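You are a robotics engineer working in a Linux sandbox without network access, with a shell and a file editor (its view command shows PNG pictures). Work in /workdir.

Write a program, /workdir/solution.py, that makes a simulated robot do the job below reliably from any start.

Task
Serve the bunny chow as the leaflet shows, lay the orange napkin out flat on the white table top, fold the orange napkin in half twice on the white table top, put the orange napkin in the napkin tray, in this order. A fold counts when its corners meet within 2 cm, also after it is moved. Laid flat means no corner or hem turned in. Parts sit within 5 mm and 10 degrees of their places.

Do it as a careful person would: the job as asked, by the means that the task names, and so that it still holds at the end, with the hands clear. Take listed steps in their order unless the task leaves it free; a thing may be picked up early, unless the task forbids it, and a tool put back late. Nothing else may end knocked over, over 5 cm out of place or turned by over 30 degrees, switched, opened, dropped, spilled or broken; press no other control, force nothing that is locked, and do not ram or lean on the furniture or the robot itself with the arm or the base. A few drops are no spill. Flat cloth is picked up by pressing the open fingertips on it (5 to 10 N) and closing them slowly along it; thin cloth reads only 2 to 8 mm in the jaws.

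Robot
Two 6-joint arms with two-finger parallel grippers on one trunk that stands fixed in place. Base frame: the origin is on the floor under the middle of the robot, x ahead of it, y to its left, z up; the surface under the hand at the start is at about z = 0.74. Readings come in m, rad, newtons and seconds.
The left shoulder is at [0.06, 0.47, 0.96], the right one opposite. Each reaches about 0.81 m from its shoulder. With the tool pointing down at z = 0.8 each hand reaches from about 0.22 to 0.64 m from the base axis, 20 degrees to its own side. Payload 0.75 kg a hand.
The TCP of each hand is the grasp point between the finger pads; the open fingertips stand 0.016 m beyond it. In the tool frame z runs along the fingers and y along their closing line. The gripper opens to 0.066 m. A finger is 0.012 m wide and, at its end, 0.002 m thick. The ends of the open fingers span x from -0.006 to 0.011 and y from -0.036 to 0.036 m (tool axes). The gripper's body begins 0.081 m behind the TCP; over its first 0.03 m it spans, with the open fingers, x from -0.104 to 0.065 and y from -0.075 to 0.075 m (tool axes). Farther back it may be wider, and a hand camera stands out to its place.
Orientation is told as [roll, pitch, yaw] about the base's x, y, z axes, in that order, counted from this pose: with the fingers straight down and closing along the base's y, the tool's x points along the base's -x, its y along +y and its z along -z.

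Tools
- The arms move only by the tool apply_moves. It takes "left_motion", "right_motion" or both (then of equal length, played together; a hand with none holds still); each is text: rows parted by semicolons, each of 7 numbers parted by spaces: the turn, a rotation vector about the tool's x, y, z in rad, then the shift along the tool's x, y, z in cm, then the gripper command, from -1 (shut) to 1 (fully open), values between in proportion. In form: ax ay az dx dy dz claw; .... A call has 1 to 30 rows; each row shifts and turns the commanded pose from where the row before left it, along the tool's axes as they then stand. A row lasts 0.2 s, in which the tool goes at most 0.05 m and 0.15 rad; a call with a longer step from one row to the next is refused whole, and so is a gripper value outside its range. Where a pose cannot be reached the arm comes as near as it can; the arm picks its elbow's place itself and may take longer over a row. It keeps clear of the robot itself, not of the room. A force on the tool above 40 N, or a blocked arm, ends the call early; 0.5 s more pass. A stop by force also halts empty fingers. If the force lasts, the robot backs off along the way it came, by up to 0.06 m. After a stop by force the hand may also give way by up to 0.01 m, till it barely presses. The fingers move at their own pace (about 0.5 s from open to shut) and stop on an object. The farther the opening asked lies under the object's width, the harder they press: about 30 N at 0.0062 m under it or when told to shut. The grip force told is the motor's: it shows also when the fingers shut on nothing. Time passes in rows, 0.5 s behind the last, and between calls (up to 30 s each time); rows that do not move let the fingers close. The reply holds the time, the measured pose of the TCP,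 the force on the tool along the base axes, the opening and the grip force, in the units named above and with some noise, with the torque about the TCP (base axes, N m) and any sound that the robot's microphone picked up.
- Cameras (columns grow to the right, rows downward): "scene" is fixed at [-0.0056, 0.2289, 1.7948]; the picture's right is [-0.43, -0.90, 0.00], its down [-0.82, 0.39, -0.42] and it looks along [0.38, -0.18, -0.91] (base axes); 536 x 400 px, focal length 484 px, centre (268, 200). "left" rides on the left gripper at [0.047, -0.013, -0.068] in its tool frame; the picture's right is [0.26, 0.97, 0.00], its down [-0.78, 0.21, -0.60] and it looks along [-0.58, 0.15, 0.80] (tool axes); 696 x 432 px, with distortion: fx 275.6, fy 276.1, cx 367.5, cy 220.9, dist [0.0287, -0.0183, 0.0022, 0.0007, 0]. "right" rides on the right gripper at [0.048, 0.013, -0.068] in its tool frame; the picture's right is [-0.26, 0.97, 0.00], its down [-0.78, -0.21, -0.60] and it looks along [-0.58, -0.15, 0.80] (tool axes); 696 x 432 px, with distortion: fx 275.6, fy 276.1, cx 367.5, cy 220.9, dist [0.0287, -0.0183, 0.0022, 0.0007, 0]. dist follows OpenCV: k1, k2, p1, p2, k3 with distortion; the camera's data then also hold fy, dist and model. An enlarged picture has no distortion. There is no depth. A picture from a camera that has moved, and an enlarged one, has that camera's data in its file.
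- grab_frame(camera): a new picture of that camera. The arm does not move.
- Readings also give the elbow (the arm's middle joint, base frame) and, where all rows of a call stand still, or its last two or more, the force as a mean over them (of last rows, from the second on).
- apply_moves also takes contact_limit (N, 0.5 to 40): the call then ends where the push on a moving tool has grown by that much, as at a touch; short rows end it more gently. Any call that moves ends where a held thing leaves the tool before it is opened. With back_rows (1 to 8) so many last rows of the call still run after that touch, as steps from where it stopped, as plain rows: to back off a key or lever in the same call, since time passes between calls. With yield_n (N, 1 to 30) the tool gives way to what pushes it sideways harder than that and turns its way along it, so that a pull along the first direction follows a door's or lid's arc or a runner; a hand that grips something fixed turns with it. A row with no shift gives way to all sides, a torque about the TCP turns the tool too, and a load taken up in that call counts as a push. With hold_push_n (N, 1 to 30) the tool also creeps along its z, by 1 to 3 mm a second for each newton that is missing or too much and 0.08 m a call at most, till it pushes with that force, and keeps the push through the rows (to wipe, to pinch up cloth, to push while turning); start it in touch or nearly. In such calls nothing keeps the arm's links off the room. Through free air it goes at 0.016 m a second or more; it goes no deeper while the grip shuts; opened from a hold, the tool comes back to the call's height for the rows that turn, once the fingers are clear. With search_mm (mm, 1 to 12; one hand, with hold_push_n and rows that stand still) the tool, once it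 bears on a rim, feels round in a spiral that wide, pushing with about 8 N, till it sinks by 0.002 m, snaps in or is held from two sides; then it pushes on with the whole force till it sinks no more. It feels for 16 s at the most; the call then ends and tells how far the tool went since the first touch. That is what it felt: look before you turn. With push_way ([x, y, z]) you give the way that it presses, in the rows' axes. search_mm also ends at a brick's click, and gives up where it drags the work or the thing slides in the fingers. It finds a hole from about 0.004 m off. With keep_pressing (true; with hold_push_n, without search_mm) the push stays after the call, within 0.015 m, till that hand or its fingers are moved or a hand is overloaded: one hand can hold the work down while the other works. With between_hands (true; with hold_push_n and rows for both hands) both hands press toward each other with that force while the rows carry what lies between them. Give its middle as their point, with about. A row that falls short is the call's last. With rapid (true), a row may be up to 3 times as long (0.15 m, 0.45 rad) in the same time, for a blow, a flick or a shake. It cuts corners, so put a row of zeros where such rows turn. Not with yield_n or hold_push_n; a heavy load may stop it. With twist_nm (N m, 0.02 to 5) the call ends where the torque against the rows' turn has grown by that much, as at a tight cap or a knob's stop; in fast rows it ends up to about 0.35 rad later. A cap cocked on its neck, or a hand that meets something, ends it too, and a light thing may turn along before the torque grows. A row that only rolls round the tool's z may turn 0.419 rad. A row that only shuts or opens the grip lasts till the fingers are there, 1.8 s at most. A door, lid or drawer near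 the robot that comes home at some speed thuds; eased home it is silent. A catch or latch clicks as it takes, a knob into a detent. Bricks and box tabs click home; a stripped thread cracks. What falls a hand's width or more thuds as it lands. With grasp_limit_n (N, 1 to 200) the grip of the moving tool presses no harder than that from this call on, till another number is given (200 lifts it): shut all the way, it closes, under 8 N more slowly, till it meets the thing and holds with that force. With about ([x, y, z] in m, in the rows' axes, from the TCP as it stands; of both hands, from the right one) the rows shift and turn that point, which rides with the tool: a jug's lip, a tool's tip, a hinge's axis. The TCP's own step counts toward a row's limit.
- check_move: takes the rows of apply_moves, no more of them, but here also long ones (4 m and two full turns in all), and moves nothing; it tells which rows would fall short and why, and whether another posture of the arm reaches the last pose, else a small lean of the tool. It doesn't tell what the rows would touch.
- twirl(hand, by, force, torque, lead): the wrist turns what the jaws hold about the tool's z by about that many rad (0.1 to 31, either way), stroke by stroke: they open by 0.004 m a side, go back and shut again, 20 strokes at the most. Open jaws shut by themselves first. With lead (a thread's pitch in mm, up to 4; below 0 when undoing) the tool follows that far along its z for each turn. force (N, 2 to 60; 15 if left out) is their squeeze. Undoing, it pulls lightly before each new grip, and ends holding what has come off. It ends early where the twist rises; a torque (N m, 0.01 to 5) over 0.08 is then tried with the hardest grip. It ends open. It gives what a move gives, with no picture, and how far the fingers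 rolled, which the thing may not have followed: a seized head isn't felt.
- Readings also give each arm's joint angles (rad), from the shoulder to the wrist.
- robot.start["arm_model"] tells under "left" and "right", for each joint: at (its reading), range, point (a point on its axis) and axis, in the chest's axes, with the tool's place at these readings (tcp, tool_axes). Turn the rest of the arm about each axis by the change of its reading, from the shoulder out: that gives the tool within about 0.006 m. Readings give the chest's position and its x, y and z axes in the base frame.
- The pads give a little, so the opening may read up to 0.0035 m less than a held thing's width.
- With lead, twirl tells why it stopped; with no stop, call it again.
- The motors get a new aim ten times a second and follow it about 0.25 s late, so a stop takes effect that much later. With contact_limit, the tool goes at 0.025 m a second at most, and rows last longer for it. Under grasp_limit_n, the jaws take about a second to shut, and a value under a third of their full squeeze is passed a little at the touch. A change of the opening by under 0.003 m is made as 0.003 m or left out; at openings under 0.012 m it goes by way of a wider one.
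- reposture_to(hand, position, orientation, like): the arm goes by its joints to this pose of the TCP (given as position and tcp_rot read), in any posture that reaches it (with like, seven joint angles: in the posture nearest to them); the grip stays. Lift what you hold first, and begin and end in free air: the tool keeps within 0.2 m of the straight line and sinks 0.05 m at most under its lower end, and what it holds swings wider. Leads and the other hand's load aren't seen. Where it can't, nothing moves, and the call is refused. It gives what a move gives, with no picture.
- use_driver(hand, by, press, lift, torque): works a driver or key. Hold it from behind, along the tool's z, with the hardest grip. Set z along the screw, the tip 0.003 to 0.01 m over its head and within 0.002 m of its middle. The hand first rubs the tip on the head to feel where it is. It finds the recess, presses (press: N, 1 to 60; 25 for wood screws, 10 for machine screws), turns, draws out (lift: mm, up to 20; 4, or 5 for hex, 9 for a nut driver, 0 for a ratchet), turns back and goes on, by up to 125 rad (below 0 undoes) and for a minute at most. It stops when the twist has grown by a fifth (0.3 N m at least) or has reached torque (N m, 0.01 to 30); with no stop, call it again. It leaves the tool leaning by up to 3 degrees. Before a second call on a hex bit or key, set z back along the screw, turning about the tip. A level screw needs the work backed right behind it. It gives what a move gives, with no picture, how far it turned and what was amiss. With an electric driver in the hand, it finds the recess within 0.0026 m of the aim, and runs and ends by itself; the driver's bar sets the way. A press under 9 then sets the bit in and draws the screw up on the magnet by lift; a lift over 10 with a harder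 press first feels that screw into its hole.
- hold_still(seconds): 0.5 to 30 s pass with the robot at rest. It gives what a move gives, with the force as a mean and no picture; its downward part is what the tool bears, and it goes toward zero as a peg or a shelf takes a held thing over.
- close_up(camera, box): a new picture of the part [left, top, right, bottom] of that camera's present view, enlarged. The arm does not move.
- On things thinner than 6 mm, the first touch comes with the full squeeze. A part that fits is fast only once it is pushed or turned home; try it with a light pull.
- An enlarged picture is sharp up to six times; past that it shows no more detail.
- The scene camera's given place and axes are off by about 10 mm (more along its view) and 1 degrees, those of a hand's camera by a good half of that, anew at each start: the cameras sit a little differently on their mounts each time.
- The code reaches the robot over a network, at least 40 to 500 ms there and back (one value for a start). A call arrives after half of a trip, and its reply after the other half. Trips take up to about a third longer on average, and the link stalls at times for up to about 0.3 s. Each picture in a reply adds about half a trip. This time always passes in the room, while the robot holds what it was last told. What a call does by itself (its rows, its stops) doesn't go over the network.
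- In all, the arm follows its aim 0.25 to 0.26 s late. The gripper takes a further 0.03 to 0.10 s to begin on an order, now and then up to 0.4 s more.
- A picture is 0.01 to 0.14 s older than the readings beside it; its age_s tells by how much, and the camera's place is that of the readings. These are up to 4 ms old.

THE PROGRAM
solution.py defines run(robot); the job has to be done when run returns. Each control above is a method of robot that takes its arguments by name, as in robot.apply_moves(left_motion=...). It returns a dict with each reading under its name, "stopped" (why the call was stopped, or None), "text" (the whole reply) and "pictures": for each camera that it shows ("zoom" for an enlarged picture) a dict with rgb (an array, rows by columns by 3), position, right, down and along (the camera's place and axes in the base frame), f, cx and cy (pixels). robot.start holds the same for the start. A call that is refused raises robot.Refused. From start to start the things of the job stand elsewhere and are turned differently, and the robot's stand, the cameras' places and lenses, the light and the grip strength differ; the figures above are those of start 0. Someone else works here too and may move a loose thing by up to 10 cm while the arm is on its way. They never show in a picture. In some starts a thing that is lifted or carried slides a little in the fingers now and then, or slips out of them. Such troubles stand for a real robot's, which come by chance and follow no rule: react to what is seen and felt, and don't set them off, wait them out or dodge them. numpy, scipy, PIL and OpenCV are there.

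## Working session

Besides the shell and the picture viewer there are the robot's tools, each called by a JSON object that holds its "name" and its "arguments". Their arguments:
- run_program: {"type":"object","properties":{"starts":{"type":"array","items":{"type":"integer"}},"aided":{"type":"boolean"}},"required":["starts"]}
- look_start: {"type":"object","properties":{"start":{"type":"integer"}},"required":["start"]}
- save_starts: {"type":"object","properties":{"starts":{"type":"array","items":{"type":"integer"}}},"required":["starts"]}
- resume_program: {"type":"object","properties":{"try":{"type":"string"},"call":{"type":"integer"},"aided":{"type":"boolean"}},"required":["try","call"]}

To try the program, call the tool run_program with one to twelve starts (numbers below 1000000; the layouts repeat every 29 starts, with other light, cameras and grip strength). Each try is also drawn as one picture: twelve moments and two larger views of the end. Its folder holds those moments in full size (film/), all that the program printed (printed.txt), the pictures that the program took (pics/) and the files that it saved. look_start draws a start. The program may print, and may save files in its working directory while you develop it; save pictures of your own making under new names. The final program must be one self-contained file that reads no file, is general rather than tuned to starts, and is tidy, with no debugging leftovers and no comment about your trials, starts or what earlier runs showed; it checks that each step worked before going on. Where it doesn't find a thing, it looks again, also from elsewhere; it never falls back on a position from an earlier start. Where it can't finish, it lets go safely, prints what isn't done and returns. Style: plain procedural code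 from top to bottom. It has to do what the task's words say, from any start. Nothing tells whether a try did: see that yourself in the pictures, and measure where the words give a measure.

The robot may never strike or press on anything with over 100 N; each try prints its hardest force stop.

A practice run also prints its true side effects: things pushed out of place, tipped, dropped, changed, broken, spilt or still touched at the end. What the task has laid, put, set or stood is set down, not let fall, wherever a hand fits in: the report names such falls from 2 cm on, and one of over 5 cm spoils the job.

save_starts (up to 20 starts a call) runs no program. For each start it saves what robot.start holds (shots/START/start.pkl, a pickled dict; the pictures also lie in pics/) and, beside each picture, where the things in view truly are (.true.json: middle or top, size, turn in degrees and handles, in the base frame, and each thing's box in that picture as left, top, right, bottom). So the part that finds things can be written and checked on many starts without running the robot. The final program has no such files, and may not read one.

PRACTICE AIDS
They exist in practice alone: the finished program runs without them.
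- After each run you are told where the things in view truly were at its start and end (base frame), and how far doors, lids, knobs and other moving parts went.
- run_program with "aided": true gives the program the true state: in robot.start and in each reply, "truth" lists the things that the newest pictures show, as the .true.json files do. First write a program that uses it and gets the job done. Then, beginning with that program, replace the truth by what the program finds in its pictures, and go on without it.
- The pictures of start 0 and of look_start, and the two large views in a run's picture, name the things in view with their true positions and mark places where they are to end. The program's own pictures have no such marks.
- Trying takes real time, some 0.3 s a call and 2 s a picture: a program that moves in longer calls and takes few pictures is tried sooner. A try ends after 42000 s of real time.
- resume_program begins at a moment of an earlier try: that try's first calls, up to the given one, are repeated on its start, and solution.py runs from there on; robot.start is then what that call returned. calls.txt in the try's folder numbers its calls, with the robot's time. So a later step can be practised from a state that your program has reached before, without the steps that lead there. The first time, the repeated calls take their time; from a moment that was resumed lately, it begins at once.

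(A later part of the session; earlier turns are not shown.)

```bash
cd /workdir && cat src/p1_arms.py src/p9_run.py
```

```text
"""Serve the bunny chow, spread the napkin, fold it twice and put it in its tray.

Lengths are in metres, angles in radians.  A pose of a hand is
[x, y, z, roll, pitch, yaw], with x, y, z the point between its fingertips.
"""
import cv2
import numpy as np
from scipy import ndimage
from scipy.optimize import least_squares
from scipy.spatial.transform import Rotation

HANDS = ("left", "right")
SIDE = {"left": 1.0, "right": -1.0}
TABLE = 0.74
OPENING = 0.066
TIP = np.array([0.0035, 0.0, 0.016])
DOWN = np.diag([-1.0, 1.0, -1.0])
FLANGE = np.array([[0.0, 0.0, 1.0], [0.0, 1.0, 0.0], [-1.0, 0.0, 0.0]])
UPPER_ARM, ELBOW_BEND, FOREARM, WRIST = np.hypot(0.3, 0.06), np.arctan2(0.06, 0.3), 0.3, 0.2
JOINT_LOW = np.array([-2.9, -1.7, 0.2, -2.0, 0.22, -2.9])
JOINT_HIGH = np.array([2.9, 1.15, 2.95, 2.0, 2.1, 2.9])
# A first guess of how far each joint trails its command when it runs backward and forward.
TRAIL = np.array([[-0.002, -0.015, -0.008, -0.002, -0.005, -0.002], [0.002, 0.0, 0.0, 0.002, 0.0, 0.002]])

JOB = {}     # the robot, its last reply and the steps that are done
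ARM = {}     # for each hand: its calibration and what it was last told
PLACE = {}   # for each thing: [x, y, yaw], as last seen
LEVEL = {}   # for each thing that is not on the table top itself: the height of its underside


# ---------------------------------------------------------------- geometry

def turn(axis, angle):
    """Rotation matrices about the x (0), y (1) or z (2) axis."""
    angle = np.asarray(angle, float)
    i, j = (axis + 1) % 3, (axis + 2) % 3
    m = np.zeros(angle.shape + (3, 3))
    m[..., axis, axis] = 1.0
    m[..., i, i] = m[..., j, j] = np.cos(angle)
    m[..., j, i] = np.sin(angle)
    m[..., i, j] = -np.sin(angle)
    return m


def spin(vector):
    return Rotation.from_rotvec(vector).as_matrix()


def spin_of(matrix):
    return Rotation.from_matrix(matrix).as_rotvec()


def wrap(angle, period=2 * np.pi):
    return (angle + period / 2) % period - period / 2


def length(v):
    return np.linalg.norm(v, axis=-1)


def unit(v):
    return v / np.maximum(length(v), 1e-9)[..., None]


def heading(v):
    return np.arctan2(v[..., 1], v[..., 0])


def way(angle):
    return np.stack([np.cos(angle), np.sin(angle)], -1)


def at_height(xy, z):
    xy = np.asarray(xy, float)[..., :2]
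    return np.concatenate([xy, np.broadcast_to(z, xy.shape[:-1])[..., None]], -1)


def attitude(pose):
    """The tool's axes (as columns) at these poses."""
    return turn(2, pose[..., 5]) @ turn(1, pose[..., 4]) @ turn(0, pose[..., 3]) @ DOWN


def make_pose(hand, point, axes):
    """The pose with this point and these axes, its yaw on the turn the wrist can take."""
    pose = np.r_[point, Rotation.from_matrix(axes @ DOWN).as_euler("xyz")]
    outward = bearing(hand, point)
    pose[5] = outward + wrap(pose[5] - outward)
    return pose


def raised(pose, by):
    return pose + np.array([0, 0, by, 0, 0, 0])


def other(hand):
    return "right" if hand == "left" else "left"


# ---------------------------------------------------------------- arms

def bearing(hand, point):
    return heading(np.asarray(point)[..., :2] - ARM[hand]["shoulder"][:2])


def forward(hand, q):
    """TCP and tool axes for these joint angles."""
    waist = turn(2, q[..., 0])
    upper = waist @ turn(1, q[..., 1] + ELBOW_BEND)
    fore = waist @ turn(1, q[..., 1] + q[..., 2] - np.pi / 2)
    axes = fore @ turn(0, q[..., 3]) @ turn(1, q[..., 4]) @ turn(0, q[..., 5]) @ FLANGE
    tcp = UPPER_ARM * upper[..., 2] + FOREARM * fore[..., 0] + WRIST * axes[..., 2]
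    return ARM[hand]["shoulder"] + tcp, axes


def inverse(hand, tcp, axes, longest=UPPER_ARM + FOREARM - 1e-4):
    """Joint angles, elbow up; a pose beyond reach gives the arm stretched towards it."""
    w = tcp - WRIST * axes[..., 2] - ARM[hand]["shoulder"]
    span = np.minimum(length(w), longest)
    rise = np.arctan2(length(w[..., :2]), w[..., 2])
    upper = rise - np.arccos((UPPER_ARM ** 2 + span ** 2 - FOREARM ** 2) / (2 * UPPER_ARM * span))
    fore = np.arctan2(UPPER_ARM * np.cos(upper) - span * np.cos(rise),
                      span * np.sin(rise) - UPPER_ARM * np.sin(upper))
    m = np.swapaxes(turn(2, heading(w)) @ turn(1, fore), -1, -2) @ axes @ FLANGE.T
    return np.stack([heading(w), upper - ELBOW_BEND, fore - upper + ELBOW_BEND + np.pi / 2,
                     np.arctan2(m[..., 1, 0], -m[..., 2, 0]), np.arccos(np.clip(m[..., 0, 0], -1, 1)),
                     np.arctan2(m[..., 0, 1], m[..., 0, 2])], -1)


def joints_for(hand, pose):
    """The joint readings at which the fingertips truly are at this pose."""
    fault, axes = ARM[hand]["fault"], attitude(pose)
    return inverse(hand, pose[..., :3] - axes @ TIP - fault[6:9], axes, 0.602) - fault[:6]


def true_tool(hand, q, fault):
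    """True TCP and axes at these readings.  A fault holds the six joint offsets,
    the shift of the arm's foot, and the shift and turn of the hand's camera."""
    tcp, axes = forward(hand, q + fault[:6])
    return tcp + fault[6:9], axes


def reachable(hand, pose):
    q = joints_for(hand, pose)
    bend = q[..., 2] + ARM[hand]["fault"][2]
    return ((q > JOINT_LOW) & (q < JOINT_HIGH)).all(-1) & (bend > 0.46)


def read_tool(hand, reply):
    angles = np.r_[0.0, 0.0, 0.0, reply[hand + "_tcp_rot"]]
    return np.array(reply[hand + "_position"], float), attitude(angles)


def read_joints(hand):
    return inverse(hand, *read_tool(hand, JOB["reply"]))


def where(hand):
    """The pose at which the fingertips are now."""
    tcp, axes = true_tool(hand, read_joints(hand), ARM[hand]["fault"])
    return make_pose(hand, tcp + axes @ TIP, axes)


def gap(hand):
    return JOB["reply"][hand + "_finger_gap"]


def begin(robot):
    for state in (JOB, ARM, PLACE, LEVEL):
        state.clear()
    JOB.update(robot=robot, reply=robot.start, done=[])
    for hand in HANDS:
        tcp, axes = read_tool(hand, robot.start)
        picture = robot.start["pictures"][hand]
        shoulder = np.add(robot.start["chest position"], robot.start["arm_model"][hand]["point"][1])
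        ARM[hand] = dict(shoulder=shoulder, fault=np.zeros(15), lead=np.zeros(6), trail=TRAIL.copy(), aim=(tcp, axes),
                         opening=gap(hand), white=None, drifted=True,
                         mount=(axes.T @ (picture["position"] - tcp), axes.T @ camera_axes(picture)))
        ARM[hand]["goal"] = where(hand)


def learn_trail(hand, commands, before):
    """Note how far the joints that ran in this move trail their commands."""
    q = read_joints(hand)
    last_step = commands[-1] - commands[max(len(commands) - 4, 0)]
    for trail, sign in zip(ARM[hand]["trail"], (-1, 1)):
        ran = (sign * (q - before) > 0.008) & (sign * last_step > 0.003)
        trail += 0.35 * np.clip(commands[-1] - q - trail, -0.015, 0.015) * ran


def step_towards(aim, tcp, axes):
    """The next aim of a tool, no farther from the last than a row may go."""
    shift, twist = tcp - aim[0], spin_of(aim[1].T @ axes)
    share = 1 / max(1.0, length(shift) / 0.049, length(twist) / 0.148)
    return aim[0] + share * shift, aim[1] @ spin(share * twist)


def play(paths, **options):
    """Run rows of [pose, opening] for one or both hands.  True if nothing stopped them."""
    count = max(len(path) for path in paths.values())
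    for first in range(0, count, 30):
        motions, commands = {}, {}
        for hand, path in paths.items():
            arm = ARM[hand]
            part = np.asarray(path)[np.minimum(np.arange(first, min(first + 30, count)), len(path) - 1)]
            commands[hand] = np.vstack([inverse(hand, *arm["aim"]), joints_for(hand, part[:, :6]) + arm["lead"]])
            aims = [arm["aim"]]
            for tcp, axes in zip(*forward(hand, commands[hand][1:])):
                aims.append(step_towards(aims[-1], tcp, axes))
            rows = [np.r_[spin_of(a.T @ b), a.T @ (q - p) * 100, np.clip(2 * opening / OPENING - 1, -1, 1)]
                    for (p, a), (q, b), opening in zip(aims, aims[1:], part[:, 6])]
            motions[hand + "_motion"] = ";".join(" ".join("%.5f" % v for v in row) for row in rows)
            arm.update(aim=aims[-1], goal=part[-1, :6], opening=part[-1, 6])
        before = {hand: read_joints(hand) for hand in paths}
        reply = JOB["reply"] = JOB["robot"].apply_moves(**motions, **options)
        for hand in paths:
            if reply["stopped"] or "hold_push_n" in options or any(key.startswith(hand + " hand") for key in reply):
                ARM[hand].update(aim=read_tool(hand, reply), goal=where(hand), lead=np.zeros(6), drifted=True)
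            else:
                learn_trail(hand, commands[hand], before[hand])
        if reply["stopped"]:
            return False
    return True


def line(start, end, count, opening):
    """Rows from one pose to another that set off and arrive gently."""
    s = np.arange(1, count + 1) / count
    s = 0.5 * s + 0.25 * (1 - np.cos(np.pi * s))
    return np.c_[start + s[:, None] * (end - start), np.full(count, opening)]


def glide(routes, pace=0.03, opening=None, fine=False, **options):
    """Take the hands together through their lists of poses, by pace per row.
    A fine move keeps the lead that was learnt against the joints' friction."""
    routes = {hand: np.vstack([ARM[hand]["goal"], route]) for hand, route in routes.items()}
    paths = {hand: [] for hand in routes}
    for leg in range(max(len(route) for route in routes.values()) - 1):
        ends = {hand: route[np.minimum([leg, leg + 1], len(route) - 1)] for hand, route in routes.items()}
        count = max(max(length(b[:3] - a[:3]) / pace, length(b[3:] - a[3:]) / min(0.1, 5 * pace))
                    for a, b in ends.values())
        for hand, (a, b) in ends.items():
            width = ARM[hand]["opening"] if opening is None else opening
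            paths[hand].extend(line(a, b, int(count) + 1, width))
    if not fine:
        for hand in routes:
            ARM[hand]["lead"] = np.zeros(6)
    return play(paths, **options)


def creep(poses, pace=0.008):
    """A short, exact move: the command runs ahead of each joint by as much as that joint will trail it."""
    for hand, pose in poses.items():
        arm, q = ARM[hand], read_joints(hand)
        to_go, lag = joints_for(hand, pose) - q, inverse(hand, *arm["aim"]) - q
        back, forth = 0.7 * arm["trail"] + 0.3 * arm["trail"].mean(0)
        lead = np.where(to_go > 0.0015, np.maximum(lag, forth), np.where(to_go < -0.0015, np.minimum(lag, back), lag))
        arm["lead"] = np.clip(lead, -0.06, 0.06)
    return glide(poses, pace, fine=True)


def trim(hands, within, tries=3):
    """Correct these hands sideways, at the height they have got to."""
    for _ in range(tries):
        misses = {hand: where(hand) - ARM[hand]["goal"] for hand in hands}
        astray = {hand: raised(ARM[hand]["goal"], miss[2]) for hand, miss in misses.items()
                  if length(miss[:2]) > within or length(wrap(miss[3:])) > 0.02}
        if not astray:
            return
        creep(astray)


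def renew_aim(hand):
    """After a touch the commanded pose is known only roughly: set it anew, in free air."""
    arm = ARM[hand]
    if arm["drifted"]:
        tcp, axes = arm["aim"]
        try:
            JOB["reply"] = JOB["robot"].reposture_to(
                hand=hand, position=tcp.tolist(), like=JOB["reply"][hand + "_joint angles"],
                orientation=Rotation.from_matrix(axes @ DOWN).as_euler("xyz").tolist())
            arm["drifted"] = False
        except JOB["robot"].Refused:
            pass


def set_opening(hands, opening, rows=1, **options):
    """Move the fingers to this opening in so many rows, with the hands still."""
    steps = np.arange(1, rows + 1) / rows
    return play({hand: [np.r_[ARM[hand]["goal"], gap(hand) + s * (opening - gap(hand))] for s in steps]
                 for hand in hands}, **options)


def rest_pose(hand):
    return np.array([0.3, 0.46 * SIDE[hand], 1.0, 0.0, 0.0, 0.0])


# ---------------------------------------------------------------- the job

NAPKIN_STEPS = ("napkin laid flat", "first fold", "second fold", "napkin in the tray")


def serve_all():
    """Look over the table and put the parts on the board in the leaflet's order.  True if all sit there."""
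    views = survey(0.0) or survey(0.03) or survey(-0.04)
    if not views:
        return False
    find_things(views[:6])
    JOB["home"] = PLACE["board"].copy()
    if not all(name in PLACE or look_for(name) for name in SEATS):
        return False
    draw_out_board()
    for name in SEATS:
        JOB['tag'] = name  #D
        if not serve(name):
            return False
        JOB["done"].append(name)
    checkpoint('served')  #D
    return True


def fold_twice():
    """Spread the napkin and fold it twice.  Gives the direction of the last fold, or None."""
    JOB["done"] = list(SEATS)
    corners = lay_flat()
    if corners is None:
        return None
    JOB["done"].append("napkin laid flat")
    JOB['Q'] = corners; checkpoint('flat')  #D
    return fold_flat(corners)


def fold_flat(corners):
    if not fold(corners, 1) or lies_in_layers(2) is None:
        return False
    JOB["done"].append("first fold")
    checkpoint('f1')  #D
    turn_strip()
    corners = lies_in_layers(2)
    JOB['Q'] = corners; checkpoint('turned')  #D
    return corners is not None and fold(corners, 2) and lies_in_layers(4) is not None


def do_napkin():
    JOB["spot"] = napkin_spot()
    print('NAPKIN spot', JOB['spot'], JOB['edge'], PLACE.get('leaflet'), PLACE['tray'])  #D
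    make_room()
    checkpoint('room')  #D
    if any(fold_twice() for _ in range(V['cycles'])):
        JOB["done"].append("second fold")
        checkpoint('f2')  #D
        if put_in_tray():
            JOB["done"].append("napkin in the tray")
        checkpoint('tray')  #D
    if slide_board(JOB["home"]):
        JOB["done"].append("board back in its place")


def run(robot):
    begin(robot)
    for hand in HANDS:
        renew_aim(hand)
    if serve_all():
        do_napkin()
    for hand in HANDS:
        park(hand)
    missing = [step for step in (*SEATS, *NAPKIN_STEPS, "board back in its place") if step not in JOB["done"]]
    if missing:
        print("Not done:", ", ".join(missing))
```

```bash
cd /workdir && cat src/p7_napkin.py
```

```text
# ---------------------------------------------------------------- seeing the napkin

def cloth_map(views, middle, radius, step):
    """A grid of points on the table, and how much each looks like the napkin; NaN where it is not seen."""
    points = at_height(grid(middle - radius, middle + radius, step), TABLE + 0.002)
    like = from_above(views, [likeness(view, "cloth") for view in views], points)
    for name in ("board", "tray"):
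        like[distance_to(name, points)[0] < 0.004] = 0.0
    return points[..., :2], like


def find_corners(views, middle, radius, step=0.002):
    """Square corners of the cloth that lie flat on the table, as rows of [x, y, the way inward, score]."""
    half = int(0.04 / step)
    points, like = cloth_map(views, middle, radius + half * step, step)
    like, points = np.nan_to_num(like, nan=0.5), points[half:-half, half:-half]
    offsets, angles, scores = grid((-half * step,) * 2, ((half + 0.5) * step,) * 2, step), np.arange(0, 2 * np.pi, 0.08), []
    for angle in angles:
        u, v = offsets @ way(angle - np.pi / 4), offsets @ way(angle + np.pi / 4)
        zones = [(like, (np.minimum(u, v) > 0.001) & (np.maximum(u, v) < 0.009))]
        for across, along in ((u, v), (v, u)):
            zones += [(image, (np.abs(across - side) < 0.002) & (np.abs(along - 0.018) < 0.018)) for image, side in ((like, 0.003), (1 - like, -0.003))]
        scores.append(np.prod([cv2.matchTemplate(image, (zone / zone.sum()).astype(np.float32), cv2.TM_CCORR) for image, zone in zones], 0))
    best, inward = np.max(scores, 0), angles[np.argmax(scores, 0)]
    peaks = (best == ndimage.maximum_filter(best, half)) & (best > 0.3)
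    return np.c_[points[peaks], inward[peaks], best[peaks]][np.argsort(-best[peaks])]


def see_napkin():
    """Look down on the napkin until all of its outline has been seen.  Gives the pictures, or None."""
    for shift in (None, 0.03, -0.04):
        if shift or JOB["cloth"] is None:
            for hand in HANDS:
                travel(hand, overview_poses(hand, (shift or 0.0) * SIDE[hand])[0])
            JOB["cloth"] = find_cloth(overview(HANDS, shift or 0.0), (0.15, -0.4), (0.8, 0.7))
        if JOB["cloth"] is None:
            continue
        middle = (JOB["cloth"].min(0) + JOB["cloth"].max(0)) / 2
        views, targets = [], [middle + [0.06, -0.03], middle + [-0.06, 0.0]]
        while targets and len(views) < 5:
            views.append(look_at("left", targets.pop(), 0.35))
            JOB["cloth"] = find_cloth(views, middle - 0.3, middle + 0.3, 0.002)
            if JOB["cloth"] is not None and not targets:
                around = JOB["cloth"] + 0.012 * unit(JOB["cloth"] - JOB["cloth"].mean(0))
                hidden = np.isnan(from_above(views, [likeness(view, "table") for view in views], at_height(around[None], TABLE))[0])
                targets = [around[hidden][hidden.sum() // 2]] if hidden.sum() > 2 else []
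        if JOB["cloth"] is not None:
            return views
    return None


DIAGONAL = 0.416


def cloth_box():
    """The middle and the turn of the smallest rectangle around the napkin."""
    middle, _, degrees = cv2.minAreaRect((JOB["cloth"] * 1000).astype(np.float32))
    return np.r_[np.array(middle) / 1000, wrap(np.radians(degrees), np.pi / 2)]


def cloth_share():
    """The share of its full area that the napkin covers."""
    return cv2.contourArea((JOB["cloth"] * 1000).astype(np.float32)) / (1000 * NAPKIN) ** 2


def spread_corners(views):
    """The corners of the spread napkin: far left, near left, near right, far right.
    For one that is turned in, the middle of the fold stands in with a score of 0."""
    box = cloth_box()
    found, corners = find_corners(views, box[:2], 0.24), []
    for outward in box[2] + np.pi / 4 + np.arange(4) * np.pi / 2:
        out, aside = own_frame(np.r_[box[:2], outward], JOB["cloth"]).T
        tip = JOB["cloth"][out.argmax()]
        near = found[(length(found[:, :2] - tip) < 0.016) & (np.abs(wrap(found[:, 2] - outward - np.pi)) < 0.5)]
        corners.append(near[0] if len(near) else np.r_[JOB["cloth"][(out - 0.25 * np.abs(aside)).argmax()], outward + np.pi, 0.0])
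    return np.array(corners)


def blunt_corners():
    """Where the napkin's outline juts out, as rows like those of find_corners: a corner may be turned in there."""
    hull = cv2.approxPolyDP(cv2.convexHull((JOB["cloth"] * 1000).astype(np.float32)), 11, True)[:, 0] / 1000
    inward = unit(np.roll(hull, 1, 0) - hull) + unit(np.roll(hull, -1, 0) - hull)
    return np.c_[hull, heading(inward), 0.1 * length(inward)][length(inward) > 0.7]


def corner_pair(views):
    """Two corners that seem to be the ends of the far hem, by hand, or None."""
    if cloth_share() > 0.6:
        return dict(zip(HANDS, spread_corners(views)[[0, 3]]))
    found = find_corners(views, JOB["cloth"].mean(0), 0.24)[:8]
    found = np.vstack([found, *(corner for corner in blunt_corners() if (length(found[:, :2] - corner[:2]) > 0.03).all())])
    print('   found', found.round(2).tolist())  #D
    pairs = [(a[3] + b[3] + 6 * min(length(a[:2] - b[:2]), 0.24) + a[1] - b[1] + 5 * (a[0] + b[0]), i, j)
             for i, a in enumerate(found) for j, b in enumerate(found) if a[1] > b[1] and 0.13 < length(a[:2] - b[:2]) < NAPKIN + 0.02]
    return dict(zip(HANDS, found[list(max(pairs)[1:])])) if pairs else None


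# ---------------------------------------------------------------- handling the napkin

PINCH = 0.036
LEAN = -0.45


def cloth_pose(hand, point, height, yaw, opening=0.0, lean=0.0):
    """The pose nearest to this lean that reaches this point with this yaw, and its cost.  For a pinch, the fingertips are level."""
    angles = combinations(np.arange(-0.9, 0.91, 0.075) if opening < PINCH / 2 else [0.0], np.arange(-0.9, 0.91, 0.075), [yaw])
    poses = unwound(hand, np.c_[np.tile(at_height(point, TABLE + height), (len(angles), 1)), angles])
    cost = awkwardness(hand, poses, np.full(len(poses), opening), ["heap"]) + (angles[:, :2] - [0, lean]) ** 2 @ [4 + 800 * opening, 4]
    return poses[cost.argmin()], cost.min()


def holds(hands):
    return all(gap(hand) > 0.001 for hand in hands)


def close_along(openings):
    """Close the fingers slowly to these openings while the hands creep, which keeps them closing evenly against the cloth."""
    rows = int(max(gap(hand) - opening for hand, opening in openings.items()) / 0.006) + 1
    return play({hand: [np.r_[raised(ARM[hand]["goal"], 0.0001 * step), gap(hand) + (opening - gap(hand)) * step / rows]
                        for step in range(1, rows + 1)] for hand, opening in openings.items()})


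def gather(poses, openings, rest):
    """Press the open fingertips on the cloth and close them along it to the opening that is to remain: a ridge rises between them."""
    for hand in poses:
        ARM[hand]["opening"] = openings[hand]
    glide({hand: raised(pose, 0.04) for hand, pose in poses.items()}, pace=0.015, grasp_limit_n=200)
    lower(poses, [0.022, 0.01, 0.003])
    for _ in range(3):
        press(poses, V['force'], 0.012)
        print('   touch', *[(str(((where(h) - poses[h]) * 1e3).round()[:3].astype(int)) + ' %.0fN %.0f' % (push_felt(h), gap(h) * 1e3)) for h in poses], end='')  #D
        if close_along(dict.fromkeys(poses, rest)) or max(map(gap, poses)) < rest + 0.004:
            break
    print(' loose', [round(gap(h) * 1e3) for h in poses], end='')  #D


def shut(hands):
    """Shut the fingers on the ridge between them.  True if all hands hold it."""
    if max(map(gap, hands)) > 0.017:
        close_along(dict.fromkeys(hands, 0.013))
    for _ in range(3):
        play({hand: [np.r_[raised(ARM[hand]["goal"], 0.0001), 0.0]] for hand in hands})
        if all(JOB["reply"][hand + "_grasp_force"] > 15 or gap(hand) < 0.004 for hand in hands):
            break
    print(' gap', [(gap(h), round(JOB['reply'][h + '_grasp_force'])) for h in hands], _, [round((where(h)[2] - TABLE) * 1e3) for h in hands])  #D
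    return holds(hands)


def lift_off(hands, height=0.07):
    glide({hand: raised(where(hand), height) for hand in hands}, pace=0.015)
    for hand in hands:
        renew_aim(hand)


def smooth_down(poses, shift=(0.0, 0.0)):
    """Set the pinched cloth down, and stroke the pinch flat with the fingers, which open as the hands go on by this shift."""
    lower(poses, [0.014, 0.003])
    press(poses, 4.0, 0.012)
    steps = np.linspace(0.3, 1, 8)[:, None]
    play({hand: np.r_[ARM[hand]["goal"], 0.0] + steps * np.r_[shift, 0, 0, 0, 0, PINCH + 0.01] for hand in poses})
    lift_off(poses)


def hover(poses):
    """Bring the open hands over these poses; a hand that has none goes out of the way."""
    for hand in HANDS:
        if hand not in poses:
            park(hand)
    for hand in sorted(poses, key=lambda hand: abs(ARM[hand]["goal"][1])):
        travel(hand, raised(backed(poses[hand], 0.06), 0.02), OPENING, skip=["heap"])


def closer_corner(hand, corner):
    """A corner as this hand's own camera shows it; the corner as given if only cloth is seen there, else None."""
    view = look(hand)
    found = find_corners([view], corner[:2], 0.02)
    if len(found) and found[0, 3] > 0.45 and abs(wrap(found[0, 2] - corner[2])) < 0.5:
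        print('   corner', hand, (found[0] - corner).round(3))  #D
        return found[0]
    like = np.nan_to_num(cloth_map([view], corner[:2] + 0.03 * way(corner[2]), 0.01, 0.002)[1], nan=1.0).mean()
    print('   no corner', hand, like, found[:1])  #D
    return corner if like > 0.5 else None


def corner_pose(hand, corner):
    """The pose and cost of a pinch at this corner whose ridge runs about along the hem to the other hand."""
    hem, side = corner[2] + SIDE[hand] * np.pi / 4, corner[2] - SIDE[hand] * np.pi / 4
    plans = []
    for twist in np.arange(-0.6, 0.61, 0.15):
        inset = np.array([0.013, 0.005]) + PINCH / 2 * np.abs([np.sin(twist), np.cos(twist)])
        pose, cost = cloth_pose(hand, corner[:2] + inset @ way(np.array([hem, side])), 0.0, hem + twist, PINCH, LEAN)
        plans.append((pose, cost + 4 * abs(twist)))
    return min(plans, key=lambda plan: plan[1])


def slide(route, opening=0.0):
    """Press the fingertips on the cloth at the first of these poses and slide it along the table through the others."""
    hover(route[0])
    glide({hand: raised(pose, 0.04) for hand, pose in route[0].items()}, pace=0.015, opening=opening)
    lower(route[0], [0.022, 0.012, 0.004])
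    for poses in route[1:]:
        press(poses, 4.0, 0.012)
        glide({hand: raised(pose, 0.003) for hand, pose in poses.items()}, pace=0.01, fine=True)
    lift_off(route[0])


def stroke(start, shift):
    """Draw this point of the cloth along the table, with the hand that reaches it best."""
    plans = []
    for hand in HANDS:
        yaw = bearing(hand, start + shift / 2)
        (first, first_cost), (last, last_cost) = (cloth_pose(hand, point, 0.0, yaw) for point in (start, start + shift))
        plans.append((first_cost + last_cost, hand, first, last))
    cost, hand, first, last = min(plans, key=lambda plan: plan[0])
    print('   stroke', hand, round(cost, 1), first[:2], shift)  #D
    if cost < 100:
        slide([{hand: first}, {hand: last}])


def outward_stroke(hand, corner, inward, pull):
    """The first and last pose of a fingertip that draws this corner outward, from as near to it as the hand reaches."""
    plans = []
    for inset, twist in combinations([0.016, 0.04, 0.07, 0.1], [-0.8, 0.0, 0.8]):
        last, cost = cloth_pose(hand, corner + (inset - pull) * inward, 0.0, bearing(hand, corner) + twist)
        first = last + np.r_[pull * inward, 0, 0, 0, 0]
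        plans.append((cost + strain(hand, first) + 150 * inset, first, last))
    print('   pull', hand, round(min(p[0] for p in plans), 1), round(pull, 3))  #D
    return min(plans, key=lambda plan: plan[0])[1:]


def tighten(corners):
    """Draw the ridges out of the spread napkin: two fingertips pull the ends of its slacker diagonal apart."""
    ends = min(corners[[0, 2]], corners[[1, 3]], key=lambda ends: length(ends[0, :2] - ends[1, :2]) - 0.012 * (ends[:, 3].min() == 0))
    across = ends[1, :2] - ends[0, :2]
    pull = np.clip((DIAGONAL - length(across)) / 2 + 0.004, 0.006, 0.028)
    strokes = {hand: outward_stroke(hand, end[:2], SIDE[hand] * unit(across), pull) for hand, end in zip(HANDS, ends)}
    slide([{hand: strokes[hand][step] for hand in HANDS} for step in (0, 1)])


def pair_poses(place, span, ahead, height, opening=0.0):
    """Both hands, leaning outward, at the ends of a line that runs across this place, so far ahead of it."""
    return {hand: cloth_pose(hand, laid([ahead, SIDE[hand] * span / 2], place), height, place[2] - SIDE[hand] * np.pi / 2, opening, LEAN)[0]
            for hand in HANDS}


def glide_pair(route, pace=0.015):
    glide({hand: [poses[hand] for poses in route] for hand in HANDS}, pace)


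def hands_span():
    return length(where("left")[:2] - where("right")[:2])


def stretch(place, span, ahead, height):
    """Part the hands until the cloth between them holds them back.  Gives the span at which it is just taut."""
    for span in np.arange(span + 0.01, 0.33, 0.01):
        creep(pair_poses(place, span, ahead, height))
        if span - hands_span() > 0.004 or not holds(HANDS):
            break
    return hands_span() - 0.004


def hang_and_lay():
    """Lift the napkin by the two corners in hand, let it hang free and draw it down onto its place."""
    place, span = np.r_[JOB["spot"], 0.0], min(0.22, hands_span())
    glide_pair([{hand: raised(where(hand), 0.04) for hand in HANDS}, pair_poses(place, span, -0.11, 0.31)], 0.02)
    span = stretch(place, span, -0.11, 0.31)
    print('   span', span, [gap(h) for h in HANDS]); nap()  #D
    glide_pair([pair_poses(place, span, ahead, height)
                for ahead, height in ((-0.163, 0.29), (-0.078, 0.188), (0.022, 0.104), (0.128, 0.05))], 0.02)
    glide_pair([pair_poses(place, span, 0.122, 0.02)], 0.01)
    nap()  #D
    smooth_down(pair_poses(place, span, 0.122, 0.0, PINCH / 3), (0.023, 0.0))
    JOB["cloth"] = JOB["spot"] + circle(0.1)


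def take_corners(corners):
    """Pinch these corners, each with its hand.  True if both are held."""
    hover({hand: corner_pose(hand, corners[hand])[0] for hand in HANDS})
    seen = {hand: closer_corner(hand, corners[hand]) for hand in HANDS}
    if any(corner is None for corner in seen.values()):
        return False
    poses = {hand: corner_pose(hand, seen[hand])[0] for hand in HANDS}
    print('   take', poses)  #D
    gather(poses, dict.fromkeys(HANDS, PINCH), 0.013)
    if shut(poses):
        return True
    smooth_down(poses)
    return False


def lay_flat():
    """Spread the napkin on its place.  Gives its corners once it is seen to lie flat, else None."""
    pulls = lifts = 0
    while lifts < 4:
        views = see_napkin()
        if views is None:
            return None
        corners, share = spread_corners(views), cloth_share()
        slack = DIAGONAL - length(corners[:2, :2] - corners[2:, :2]).min()
        nap('LAY share %.3f slack %.0f %s' % (share, slack * 1e3, corners[:, 3].round(2))); topmap('lay', views, cloth_box()[:2], marks=corners[:, :2])  #D
        if corners[:, 3].min() > 0 and share > 0.935 - 0.007 * pulls and slack < 0.01 + 0.002 * pulls:
            JOB["offsets"] = stripe_offsets(views)
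            return corners
        if share > 0.8 and pulls < 4:
            pulls += 1
            tighten(corners)
            continue
        pair, pulls, lifts = corner_pair(views), 0, lifts + 1
        if pair is None:
            return None
        print('   pair', [pair[h].round(3) for h in HANDS])  #D
        hand = max(HANDS, key=lambda hand: corner_pose(hand, pair[hand])[1])
        if corner_pose(hand, pair[hand])[1] > 3:
            start = pair[hand][:2] + 0.02 * way(pair[hand][2])
            stroke(start, np.clip(JOB["spot"] + [0.05, SIDE[hand] * 0.12] - start, -0.08, 0.08))
        elif take_corners(pair):
            hang_and_lay()
    return None
```

```bash
cd /workdir && cat dev_hooks.py ex.py e52.py e53.py; cat show.sh
```

```text
# ---- development hooks
import pickle as _pk, time as _time, copy as _copy, os as _os
np.set_printoptions(precision=4, suppress=True, linewidth=170)
_LOG = []
_DEV = dict(calls=0, n=0, truth={})
_mv = make_view
def make_view(hand, picture):
    v = _mv(hand, picture)
    _LOG.append(dict(hand=hand, picture=picture, reply={k: x for k, x in JOB['reply'].items() if k != 'pictures'}, arm=_copy.deepcopy(ARM), place=_copy.deepcopy(PLACE), level=dict(LEVEL), tag=JOB.get('tag'), truth=_copy.deepcopy(_DEV['truth']), call=_DEV['calls']))
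    v['n'] = len(_LOG) - 1
    return v
class _Proxy:
    def __init__(s, r):
        s.r = r; s.start = r.start; s.Refused = r.Refused; s.note(r.start)
    def note(s, reply):
        for t in reply.get('truth', []): _DEV['truth'][t['name']] = t
    def __getattr__(s, k):
        f = getattr(s.r, k)
        def g(**a):
            r = f(**a); _DEV['calls'] += 1; s.note(r)
            if k == 'apply_moves' and (r['stopped'] or any(' hand' in q for q in r)): print('   [%d] stop:' % _DEV['calls'], (r['stopped'] or '')[11:70], [(q[:5], r[q][7:80]) for q in r if ' hand out' in q])
            return r
        return g
_begin = begin
def begin(robot):
    _begin(_Proxy(robot))
def truth(name):
    for k, t in _DEV['truth'].items():
        if name in k and 'centre' in t: return t
def checkpoint(tag):
    print('checkpoint', tag, 'call', _DEV['calls'], 'time', JOB['reply']['time'])
    _pk.dump(dict(arm=ARM, place=PLACE, level=LEVEL, dev=_DEV, job={k: v for k, v in JOB.items() if k != 'robot'}), open('ck_%s.pkl' % tag, 'wb'))
def restore(robot, run, tag):
    d = _pk.load(open('/workdir/runs/%s/ck_%s.pkl' % (run, tag), 'rb'))
    ARM.update(d['arm']); [a.setdefault('trail', TRAIL.copy()) for a in ARM.values()]; PLACE.update(d['place']); LEVEL.update(d.get('level', {})); JOB.update(d['job']); _DEV.update(d['dev']); JOB['robot'] = _Proxy(robot)
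def dump():
    _pk.dump(dict(log=_LOG, jl=_JL, arm=ARM, place=PLACE, start=JOB['robot'].start, job={k: v for k, v in JOB.items() if k not in ('robot', 'reply')}), open('log.pkl', 'wb'))
def st(tag='', hands=HANDS):
    r = JOB['reply']
    print(tag, 't', r['time'], *['%s %s F%s gap %.4f g%.0f' % (h[0], where(h).round(4), r[h + '_wrist_force'], gap(h), r[h + '_grasp_force']) for h in hands])
def snap(name, cam='scene', at=None, rad=0.3):
    r = JOB['robot']
    if cam == 'scene' and at is not None:
        if 'scene' not in _DEV: _DEV['scene'] = {k: v for k, v in r.grab_frame(camera='scene')['pictures']['scene'].items() if k != 'rgb'}
        p = _DEV['scene']; l = (np.asarray(at) - p['position']) @ camera_axes(p); u, v = l[:2] / l[2] * p['f'] + [p['cx'], p['cy']]; s = rad * p['f'] / l[2]
        p = r.close_up(camera='scene', box=[int(max(0, u - s * 1.34)), int(max(0, v - s)), int(min(536, u + s * 1.34)), int(min(400, v + s))])['pictures']['zoom']
    elif cam == 'scene': p = r.grab_frame(camera=cam)['pictures'][cam]
    else: p = r.grab_frame(camera=cam)['pictures'][cam]; make_view(cam, p)
    _DEV['n'] += 1
    cv2.imwrite('x%02d_%s.png' % (_DEV['n'], name), p['rgb'][..., ::-1])
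def nap(tag=''):
    n = truth('orange napkin'); C = np.array(n['own_corners'])
    print(tag, 'nap', n['own_corners'], n['lies_open'], n['top_z'], np.round([np.linalg.norm(C[a] - C[(a + 1) % 4]) for a in range(4)], 3), {k: v for k, v in n.items() if k not in ('own_corners', 'lies_open', 'top_z', 'box', 'name', 'corners', 'centre')}); return C
def topmap(name, views, c, rad=.22, marks=()):
    pts = at_height(grid(np.asarray(c[:2]) - rad, np.asarray(c[:2]) + rad, rad / 320), TABLE)
    im = np.dstack([from_above(views, [np.where(v['free'], v['rgb'][..., k] / v['white'][k] * 200, np.nan).astype(np.float32) for v in views], pts) for k in (2, 1, 0)])
    im = np.ascontiguousarray(np.clip(np.nan_to_num(im), 0, 255).astype(np.uint8)[::-1, ::-1])
    px = lambda p: (int((c[1] + rad - p[1]) * 320 / rad), int((c[0] + rad - p[0]) * 320 / rad))
    for x in np.arange(0, .9, .1):
        for y in np.arange(-.7, .8, .1): cv2.drawMarker(im, px((x, y)), (255, 0, 0), 0, 7)
    cv2.putText(im, '%.2f %.2f' % tuple(c[:2]), (500, 630), 0, .6, (255, 0, 0), 2)
    t = truth('orange napkin')
    for i, p in enumerate(t['own_corners'] if t else []): cv2.circle(im, px(p), 3, (0, 255, 0), -1); cv2.putText(im, str(i), px(p), 0, .6, (0, 160, 0), 2)
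    for p in marks: cv2.circle(im, px(p), 5, (255, 0, 255), 1)
    _DEV['n'] += 1; cv2.imwrite('x%02d_%s.png' % (_DEV['n'], name), im)
_NM={'loaf':'curry','plug':'plug','spoon':'spoon','chutney':'chutney','carrot':'carrot','raita':'raita'}
def seat_truth(n):
    b,t=truth('board'),truth(_NM[n]);B=np.r_[b['centre'][:2],np.radians(b['yaw'])]
    print('   TRUE',n,((own_frame(B,np.array(t['centre']))-SEATS[n][:2])*1e3).round(1),'yaw',round(np.degrees(wrap(np.radians(t['yaw'])-B[2],PERIOD.get(n,1e-9)))),'tilt',t['tilt'],t['foot_top_z'])
_JL = []
_play0 = play
def play(paths, **o):
    q0 = {h: (inverse(h, *ARM[h]['aim']), read_joints(h)) for h in paths}
    cm = {h: joints_for(h, np.asarray(p)[:, :6]) + ARM[h]['lead'] for h, p in paths.items()}
    r = _play0(paths, **o)
    for h in paths: _JL.append(dict(hand=h, c0=q0[h][0], q0=q0[h][1], cmd=cm[h], q=read_joints(h), ok=r, o=o, call=_DEV['calls'], tag=JOB.get('tag'), F=JOB['reply'][h + '_wrist_force'], gap=gap(h)))
    return r
import builtins as _b
def say(*a): _b.print(*a); print(*a)
def print(*a, **k):
    with open('dev.txt', 'a') as f: _b.print(*a, **k, file=f)
def aim_truth(view, name, hold):
    t = truth(_NM[name]); tip, tool = view['tool']; mid = tip + tool @ (hold[0] + hold[1] @ [0, 0, SIZE[name][3] / 2])
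    base = truth('curry') if name == 'plug' else truth('board'); est = PLACE['loaf' if name == 'plug' else 'board']
    if t and base: print('   EST-TRUE held', ((mid - t['centre']) * 1e3).round(1), 'base', ((est[:2] - base['centre'][:2]) * 1e3).round(1), 'yaw %.0f' % np.degrees(where(view['hand'])[5]))
def sidemap(view, points, ahead, hem):
    im = np.dstack([from_above([view], [np.where(view['free'], view['rgb'][..., k] / view['white'][k] * 200, np.nan).astype(np.float32)], points) for k in (2, 1, 0)])
    im = cv2.resize(np.clip(np.nan_to_num(im), 0, 255).astype(np.uint8), None, fx=3, fy=3)
    for a in ahead: cv2.drawMarker(im, (int((hem + .025) * 3000), int((a + .095) * 3000)), (255, 0, 0), 0, 15, 2)
    _DEV['n'] += 1; cv2.imwrite('x%02d_side.png' % _DEV['n'], im[::-1])
def resume(robot, base, tag):
    restore(robot, base + '_' + _os.getcwd().split('_')[-1], tag); _DEV['n'] = 0
def nap(tag=''):
    n = truth('orange napkin'); C = np.array(n['own_corners'])
    print(tag, ' '.join('%d,%d,%d' % (c[0] * 1e3, c[1] * 1e3, round(c[2] * 1e3 - 740)) for c in C), 'open', n['lies_open'], 'top', round(n['top_z'] * 1e3 - 740), 'd01,12,23,30,02,13', [int(round(1000*np.linalg.norm(C[a] - C[b]))) for a,b in ((0,1),(1,2),(2,3),(3,0),(0,2),(1,3))]); return C
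def top(name='top'):
    vs=see_napkin();nap(name);Q=spread_corners(vs);topmap(name,vs,cloth_box()[:2],marks=Q[:,:2]);print('   Q',Q[:,3].round(2),(length(Q[:,:2]-np.roll(Q[:,:2],1,0))*1e3).round(),'area %.3f'%(cv2.contourArea((JOB['cloth']*1e3).astype(np.float32))/298**2));return vs,Q
def RUN(): return int(_os.getcwd().split('/')[-1][:3])
def rel(tag=''):
    n=truth('orange napkin');C=np.array(n['own_corners']);D=length(C[:,None]-C[None])
    u=unit(C[:,:2].mean(0)-np.array(n['centre'][:2]));a=heading(u)+np.pi/4;R=(C-C[3]);R[:,:2]=np.c_[R[:,:2]@way(a),R[:,:2]@way(a+np.pi/2)]
    print(tag,'max %d'%round(D.max()*1e3),'rel',' '.join('%d,%d,%d'%tuple(np.round(r*1e3)) for r in R[:3]),'c3',(C[3]*1e3-[0,0,740]).round(),'open',n['lies_open'],'top',round(n['top_z']*1e3-740))
def meet(tag,fw=None):
    """each lifted corner less the corner that it is to meet: ahead, to the left, up"""
    n=truth('orange napkin');C=np.array(n['own_corners'])
    if fw is not None:
        o=np.argsort(C[:,:2]@fw);lf=np.array([-fw[1],fw[0]]);P=[(i,[j for j in o[2:] if (i-j)%2][0] if length(C[o[0]]-C[o[1]])<.1 else min(o[2:],key=lambda j:abs((C[j]-C[i])[:2]@lf))) for i in sorted(o[:2],key=lambda i:-C[i,1] if length(C[o[0]]-C[o[1]])>.1 else C[i,2])]
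        _DEV['meet']=(fw,lf,P);nap(tag);return
    fw,lf,P=_DEV['meet']
    print(tag,' '.join('%d>%d: %d,%d,%d'%(i,j,round((C[i]-C[j])[:2]@fw*1e3),round((C[i]-C[j])[:2]@lf*1e3),round((C[i]-C[j])[2]*1e3)) for i,j in P),'open',n['lies_open'],'top',round(n['top_z']*1e3-740))
def stack(tag, d=None):
    """corners less the lowest one: along d, to the left, up"""
    n=truth('orange napkin');C=np.array(n['own_corners'])
    if d is not None:
        a=C[:,:2]@d;o=np.argsort(-a);lf=np.array([-d[1],d[0]])
        if min(length(C[i]-C[j]) for i in range(4) for j in range(i))>.15:
            o=sorted(o[:2],key=lambda i:-C[i,:2]@lf);P=[(min((j for j in range(4) if j not in o),key=lambda j:abs((C[j]-C[i])[:2]@lf)),i) for i in o]
        else:
            tb=max(o[:2],key=lambda i:i in _DEV['tops']);lb=o[0]+o[1]-tb;ta=[i for i in _DEV['tops'] if i!=tb][0];la=6-tb-lb-ta;P=[(lb,tb),(la,tb),(ta,tb)]
        if len(P)==2: _DEV['tops']=[p[0] for p in P]
        _DEV['stack']=(d,lf,P)
    d,lf,P=_DEV['stack'];D=length(C[:,None]-C[None])
    print(tag,' '.join('%d>%d: %d,%d,%d'%(i,j,round((C[i]-C[j])[:2]@d*1e3),round((C[i]-C[j])[:2]@lf*1e3),round((C[i]-C[j])[2]*1e3)) for i,j in P),'| z',round(C[P[0][1],2]*1e3-740),'top',round(n['top_z']*1e3-740),'max %d'%round(D.max()*1e3) if len(P)==3 else '')
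def side(tag,target,yaw,hand='left',r=0.05,dist=.075):
    travel(hand,unwound(hand,np.r_[target[:2]-dist*way(yaw),.80,0,-.65,yaw]),OPENING)
    v=look(hand);u=project(v,np.array([target]))[0];s=r*276/length(v['eye']-target)
    p=JOB['robot'].close_up(camera=hand,box=[int(max(0,u[0]-s*1.6)),int(max(0,u[1]-s)),int(min(696,u[0]+s*1.6)),int(min(432,u[1]+s))])['pictures']['zoom']
    _DEV['n']+=1;cv2.imwrite('x%02d_%s.png'%(_DEV['n'],tag),p['rgb'][...,::-1])
def lax():
    _lil=globals()['lies_in_layers']
    def lies(layers):
        global spread_corners
        sc=spread_corners;got=[]
        def keep(v): got.append(sc(v));return got[-1]
        spread_corners=keep
        try: r=_lil(layers)
        finally: spread_corners=sc
        if r is None: print('   CHECK',layers,'BAD')
        return got[-1] if got else None
    globals()['lies_in_layers']=lies
def zoom(tag,hand='right',r=.035):
    v=look(hand);t=where(hand)[:3]+[0,0,.006];u=project(v,np.array([t]))[0];s=r*276/length(v['eye']-t)
    p=JOB['robot'].close_up(camera=hand,box=[int(max(0,u[0]-s*1.3)),int(max(0,u[1]-s)),int(min(696,u[0]+s*1.3)),int(min(432,u[1]+s))])['pictures']['zoom']
    _DEV['n']+=1;cv2.imwrite('x%02d_%s.png'%(_DEV['n'],tag),p['rgb'][...,::-1])
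def ends(tag):
    n=truth('orange napkin');C=np.array(n['own_corners']);d,lf,P=_DEV['stack'];o=[P[0][1],P[0][0],P[2][0],P[1][0]] if len(P)==3 else [P[0][1],P[0][0],P[1][1],P[1][0]]
    if tag=='start': _DEV['C0']=C;return
    D=(C-_DEV['C0'])*1e3
    print('  ',tag,' '.join('%d: %d,%d'%(i,round(-D[i,:2]@d),round(-D[i,:2]@lf)) for i in o),'top',round(n['top_z']*1e3-740))
_lil=lies_in_layers
def extra_views(layers):
    b=cloth_box()
    JOB['tag']='extra%d'%layers
    if layers==4:
        for h,off,d in (('left',(.03,-.03),.2),('right',(.05,-.05),.2)):
            v=look_at(h,b[:2]+off,d)
    JOB['tag']=None
def lies_in_layers(layers):
    global spread_corners
    sc=spread_corners;got=[]
    def keep(v): got.append(sc(v));return got[-1]
    spread_corners=keep;JOB['tag']='L%d'%layers
    try: r=_lil(layers)
    finally: spread_corners=sc;JOB['tag']=None
    C=np.array(truth('orange napkin')['own_corners']);D=length(C[:,None]-C[None])
    bad=D.max() if layers==4 else np.sort(D,1)[:,1].max()
    print('   CHECK',layers,'ok' if r is not None else 'BAD','true %d'%round(bad*1e3))
    if got: extra_views(layers)
    if layers==4: rel('F2')
    return got[-1] if got and bad<(.0195 if layers==4 else .0175) else None
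_lay=lay_flat
def lay_flat():
    print('LAYFLAT call',_DEV['calls'],'time',JOB['reply']['time']);r=_lay()
    if r is None: print('LAY FAILED');checkpoint('layfail')
    return r
_ck=checkpoint
def checkpoint(tag):
    n=_DEV.setdefault('cks',{});n[tag]=n.get(tag,0)+1;_ck(tag if n[tag]==1 else '%s%d'%(tag,n[tag]))
_run=run
def run(robot):
    try: _run(robot)
    finally:
        print('END',JOB['done'],JOB['reply']['time'])
        for n in JOB['done'][:6]: seat_truth(n)
        dump()
H=dict(shift=.0105,span=.063,rest=.038,tilt=.7,w=.036,bite=.015)
def middle_of_side(hand, side, offset):
    view = look(hand)
    along, inward = np.arange(-0.095, 0.0955, 0.001), np.arange(-0.025, 0.065, 0.001)
    points = at_height(laid(combinations(along, -SIDE[hand] * inward), side), TABLE + 0.002).reshape(len(along), -1, 3)
    like, flanks = from_above([view], [likeness(view, "cloth")], points), np.abs(np.abs(along) - 0.04) < 0.012
    if np.isnan(like[flanks]).all(0).any():
        print('   unseen',hand);sidemap(view, points, [], 0)
        return np.r_[side[:3], 0.0]
    hem = inward[0] + 0.001 * (1 - np.nanmean(like[flanks], 0)).sum()
    paleness = np.where(like > 0.5, from_above([view], [-view["hue"][..., 1]], points), np.nan)[:, (inward > hem + 0.006) & (inward < hem + 0.036)]
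    paleness = ndimage.gaussian_filter1d(np.nan_to_num(paleness - np.nanmean(paleness)).mean(1), 2.0)
    woven = STRIPE * np.arange(-3, 4) - offset
    woven = woven[(np.abs(woven) > 0.022) & (np.abs(woven) < 0.092)]
    guesses = combinations(np.arange(-0.016, 0.0165, 0.001), np.arange(0.0, 0.034, 0.002))
    stripes = guesses[:, :1] + woven - guesses[:, 1:] / 2 * np.sign(woven)
    scores = np.interp(stripes, along, paleness) @ np.where(np.abs(woven) < .03, .4, 1.) - 10 * np.abs(guesses[:, 0])
    ahead, taken = guesses[scores.argmax()]
    print('   middle', hand, 'ahead %.0f taken %.0f hem %.0f score %.2f' % (ahead * 1e3, taken * 1e3, hem * 1e3, scores.max())); sidemap(view, points, stripes[scores.argmax()], hem)
    return np.r_[laid([ahead, -SIDE[hand] * hem], side), side[2], taken]
def hook_pose(hand, side, inset, height, opening):
    t=H['tilt'];point=laid([0.0,-SIDE[hand]*(inset+opening/2*np.cos(t))],side)
    return tipped(unwound(hand,[*point,TABLE+height+opening/2*np.sin(t),0,0,side[2]]),SIDE[hand]*way(side[2]+np.pi/2),t)
def both(tag,r=.04):
    for h in HANDS: zoom(tag+h[0],h,r)
def fold2(corners):
    sides = {hand: np.r_[(near + far) / 2+H['shift']*unit(far-near), heading(far - near)] for hand, (near, far) in zip(HANDS, corners[[[1, 0], [2, 3]], :2])}
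    stack('FOLD 2', -way(sides['left'][2]));off=JOB['offsets'][1]+H['shift'];w=H['w']
    hover(ridge_grips(sides,2));ends('start')
    sides={h:middle_of_side(h,sides[h],off) for h in HANDS}
    grips=ridge_grips(sides,2)
    gather(grips,dict.fromkeys(HANDS,H['span']),H['rest']);ends('gathered')
    glide({h:raised(backed(grips[h],.06),.025) for h in HANDS},pace=.015)
    for h in HANDS: renew_aim(h)
    ends('free');checkpoint('arch')
    print('   cost',[awkwardness(h,hook_pose(h,sides[h],-.012,.005,w)[None],np.array([w]),['heap']) for h in HANDS])
    glide({h:raised(backed(hook_pose(h,sides[h],-.012,.005,w),.04),.02) for h in HANDS},opening=OPENING)
    both('over',.06)
    seen={h:middle_of_side(h,sides[h],off) for h in HANDS}
    glide({h:raised(hook_pose(h,sides[h],-.014,.005,w),.02) for h in HANDS},pace=.012,opening=w)
    lower({h:hook_pose(h,sides[h],-.012,.005,w) for h in HANDS},[.008,0.]);trim(HANDS,.0015,2)
    both('before')
    creep({h:hook_pose(h,sides[h],.011,.005,w) for h in HANDS},pace=.005)
    print('   in',*[((where(h)-ARM[h]['goal'])*1e3).round(1)[:3] for h in HANDS]);ends('inserted');both('in')
    play({h:[np.r_[hook_pose(h,sides[h],.011+(H['bite']-.011)*s,.005+.011*s,w*(1-s)),w*(1-s)] for s in np.linspace(.15,.7,5)] for h in HANDS})
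    play({h:[np.r_[hook_pose(h,sides[h],H['bite'],.016,0),0]] for h in HANDS});shut(HANDS);ends('clamped');both('clamp')
    grips={h:ARM[h]['goal'] for h in HANDS};span=length(grips['left'][:2]-grips['right'][:2])
    hang = np.array([np.clip(JOB["spot"][0] + 0.15, 0.515, 0.53), np.clip(corners[:, 1].mean(), -0.02, JOB["spot"][1])])
    steps=LAYING*[1,1.1,0];routes={}
    for h in HANDS:
        over=hook_pose(h,np.r_[hang+[0,SIDE[h]*span/2],0.],0.,0.,0.)
        routes[h]=np.vstack([np.r_[grips[h][:2],TABLE+steps[0,1],grips[h][3:]],route_of(over,way(np.pi),steps)])
    print('   cost',[round(route_cost(h,routes[h])) for h in HANDS])
    glide({h:r[:2] for h,r in routes.items()},pace=.015)
    stack('   hang');snap('hang', at=np.mean([where(h)[:3] for h in routes], 0) - [0, 0, .07], rad=.2);both('hang',.05)
    glide({h:r[2:4] for h,r in routes.items()},pace=.015);glide({h:r[4:] for h,r in routes.items()},pace=.012)
    stack('   low %s %s' % ([round((where(h)[2] - TABLE) * 1e3) for h in routes], [gap(h) for h in routes]));both('low')
    set_opening(HANDS,.016,2)
    glide({h:[r[-1]+[0,SIDE[h]*.03,.006,0,0,0],r[-1]+[0,SIDE[h]*.04,.07,0,0,0]] for h,r in routes.items()},pace=.01)
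    stack('   off');JOB["cloth"] = np.mean([route[-1, :2] for route in routes.values()], 0) + [0.055,0] + circle(0.1)
def run(robot):
    resume(robot,'152','turned')
    try:
        fold2(JOB['Q']);lies_in_layers(4);rel('F2')
    finally: dump()
#!/bin/bash
# show.sh N: dev.txt of the newest N runs, and a montage with one row for each
cd /workdir; R=$(ls -d runs/* | tail -$1); for r in $R; do echo "== $r"; cat $r/dev.txt | cut -c1-${4:-230}; done
python3 - "${2:-330}" "${3:-x*}" $R <<'P'
import sys,cv2,numpy as np,glob
H=int(sys.argv[1]);rows=[]
for r in sys.argv[3:]:
    ims=[]
    for f in sorted(glob.glob(r+'/'+sys.argv[2]+'.png')):
        i=cv2.imread(f);i=cv2.resize(i,(int(H*i.shape[1]/i.shape[0]),H),interpolation=cv2.INTER_AREA);cv2.putText(i,r.split('start')[1]+':'+f.split('/')[-1][1:-4],(2,14),0,.5,(0,120,0),2);ims.append(i)
    rows+=ims
L=[[]]
for i in rows:
    if sum(k.shape[1] for k in L[-1])+i.shape[1]>2000: L.append([])
    L[-1].append(i)
L=[np.hstack(l) for l in L];W=max(r.shape[1] for r in L)
cv2.imwrite('v/a.png',np.vstack([np.pad(r,((0,0),(0,W-r.shape[1]),(0,0))) for r in L]))
P
```

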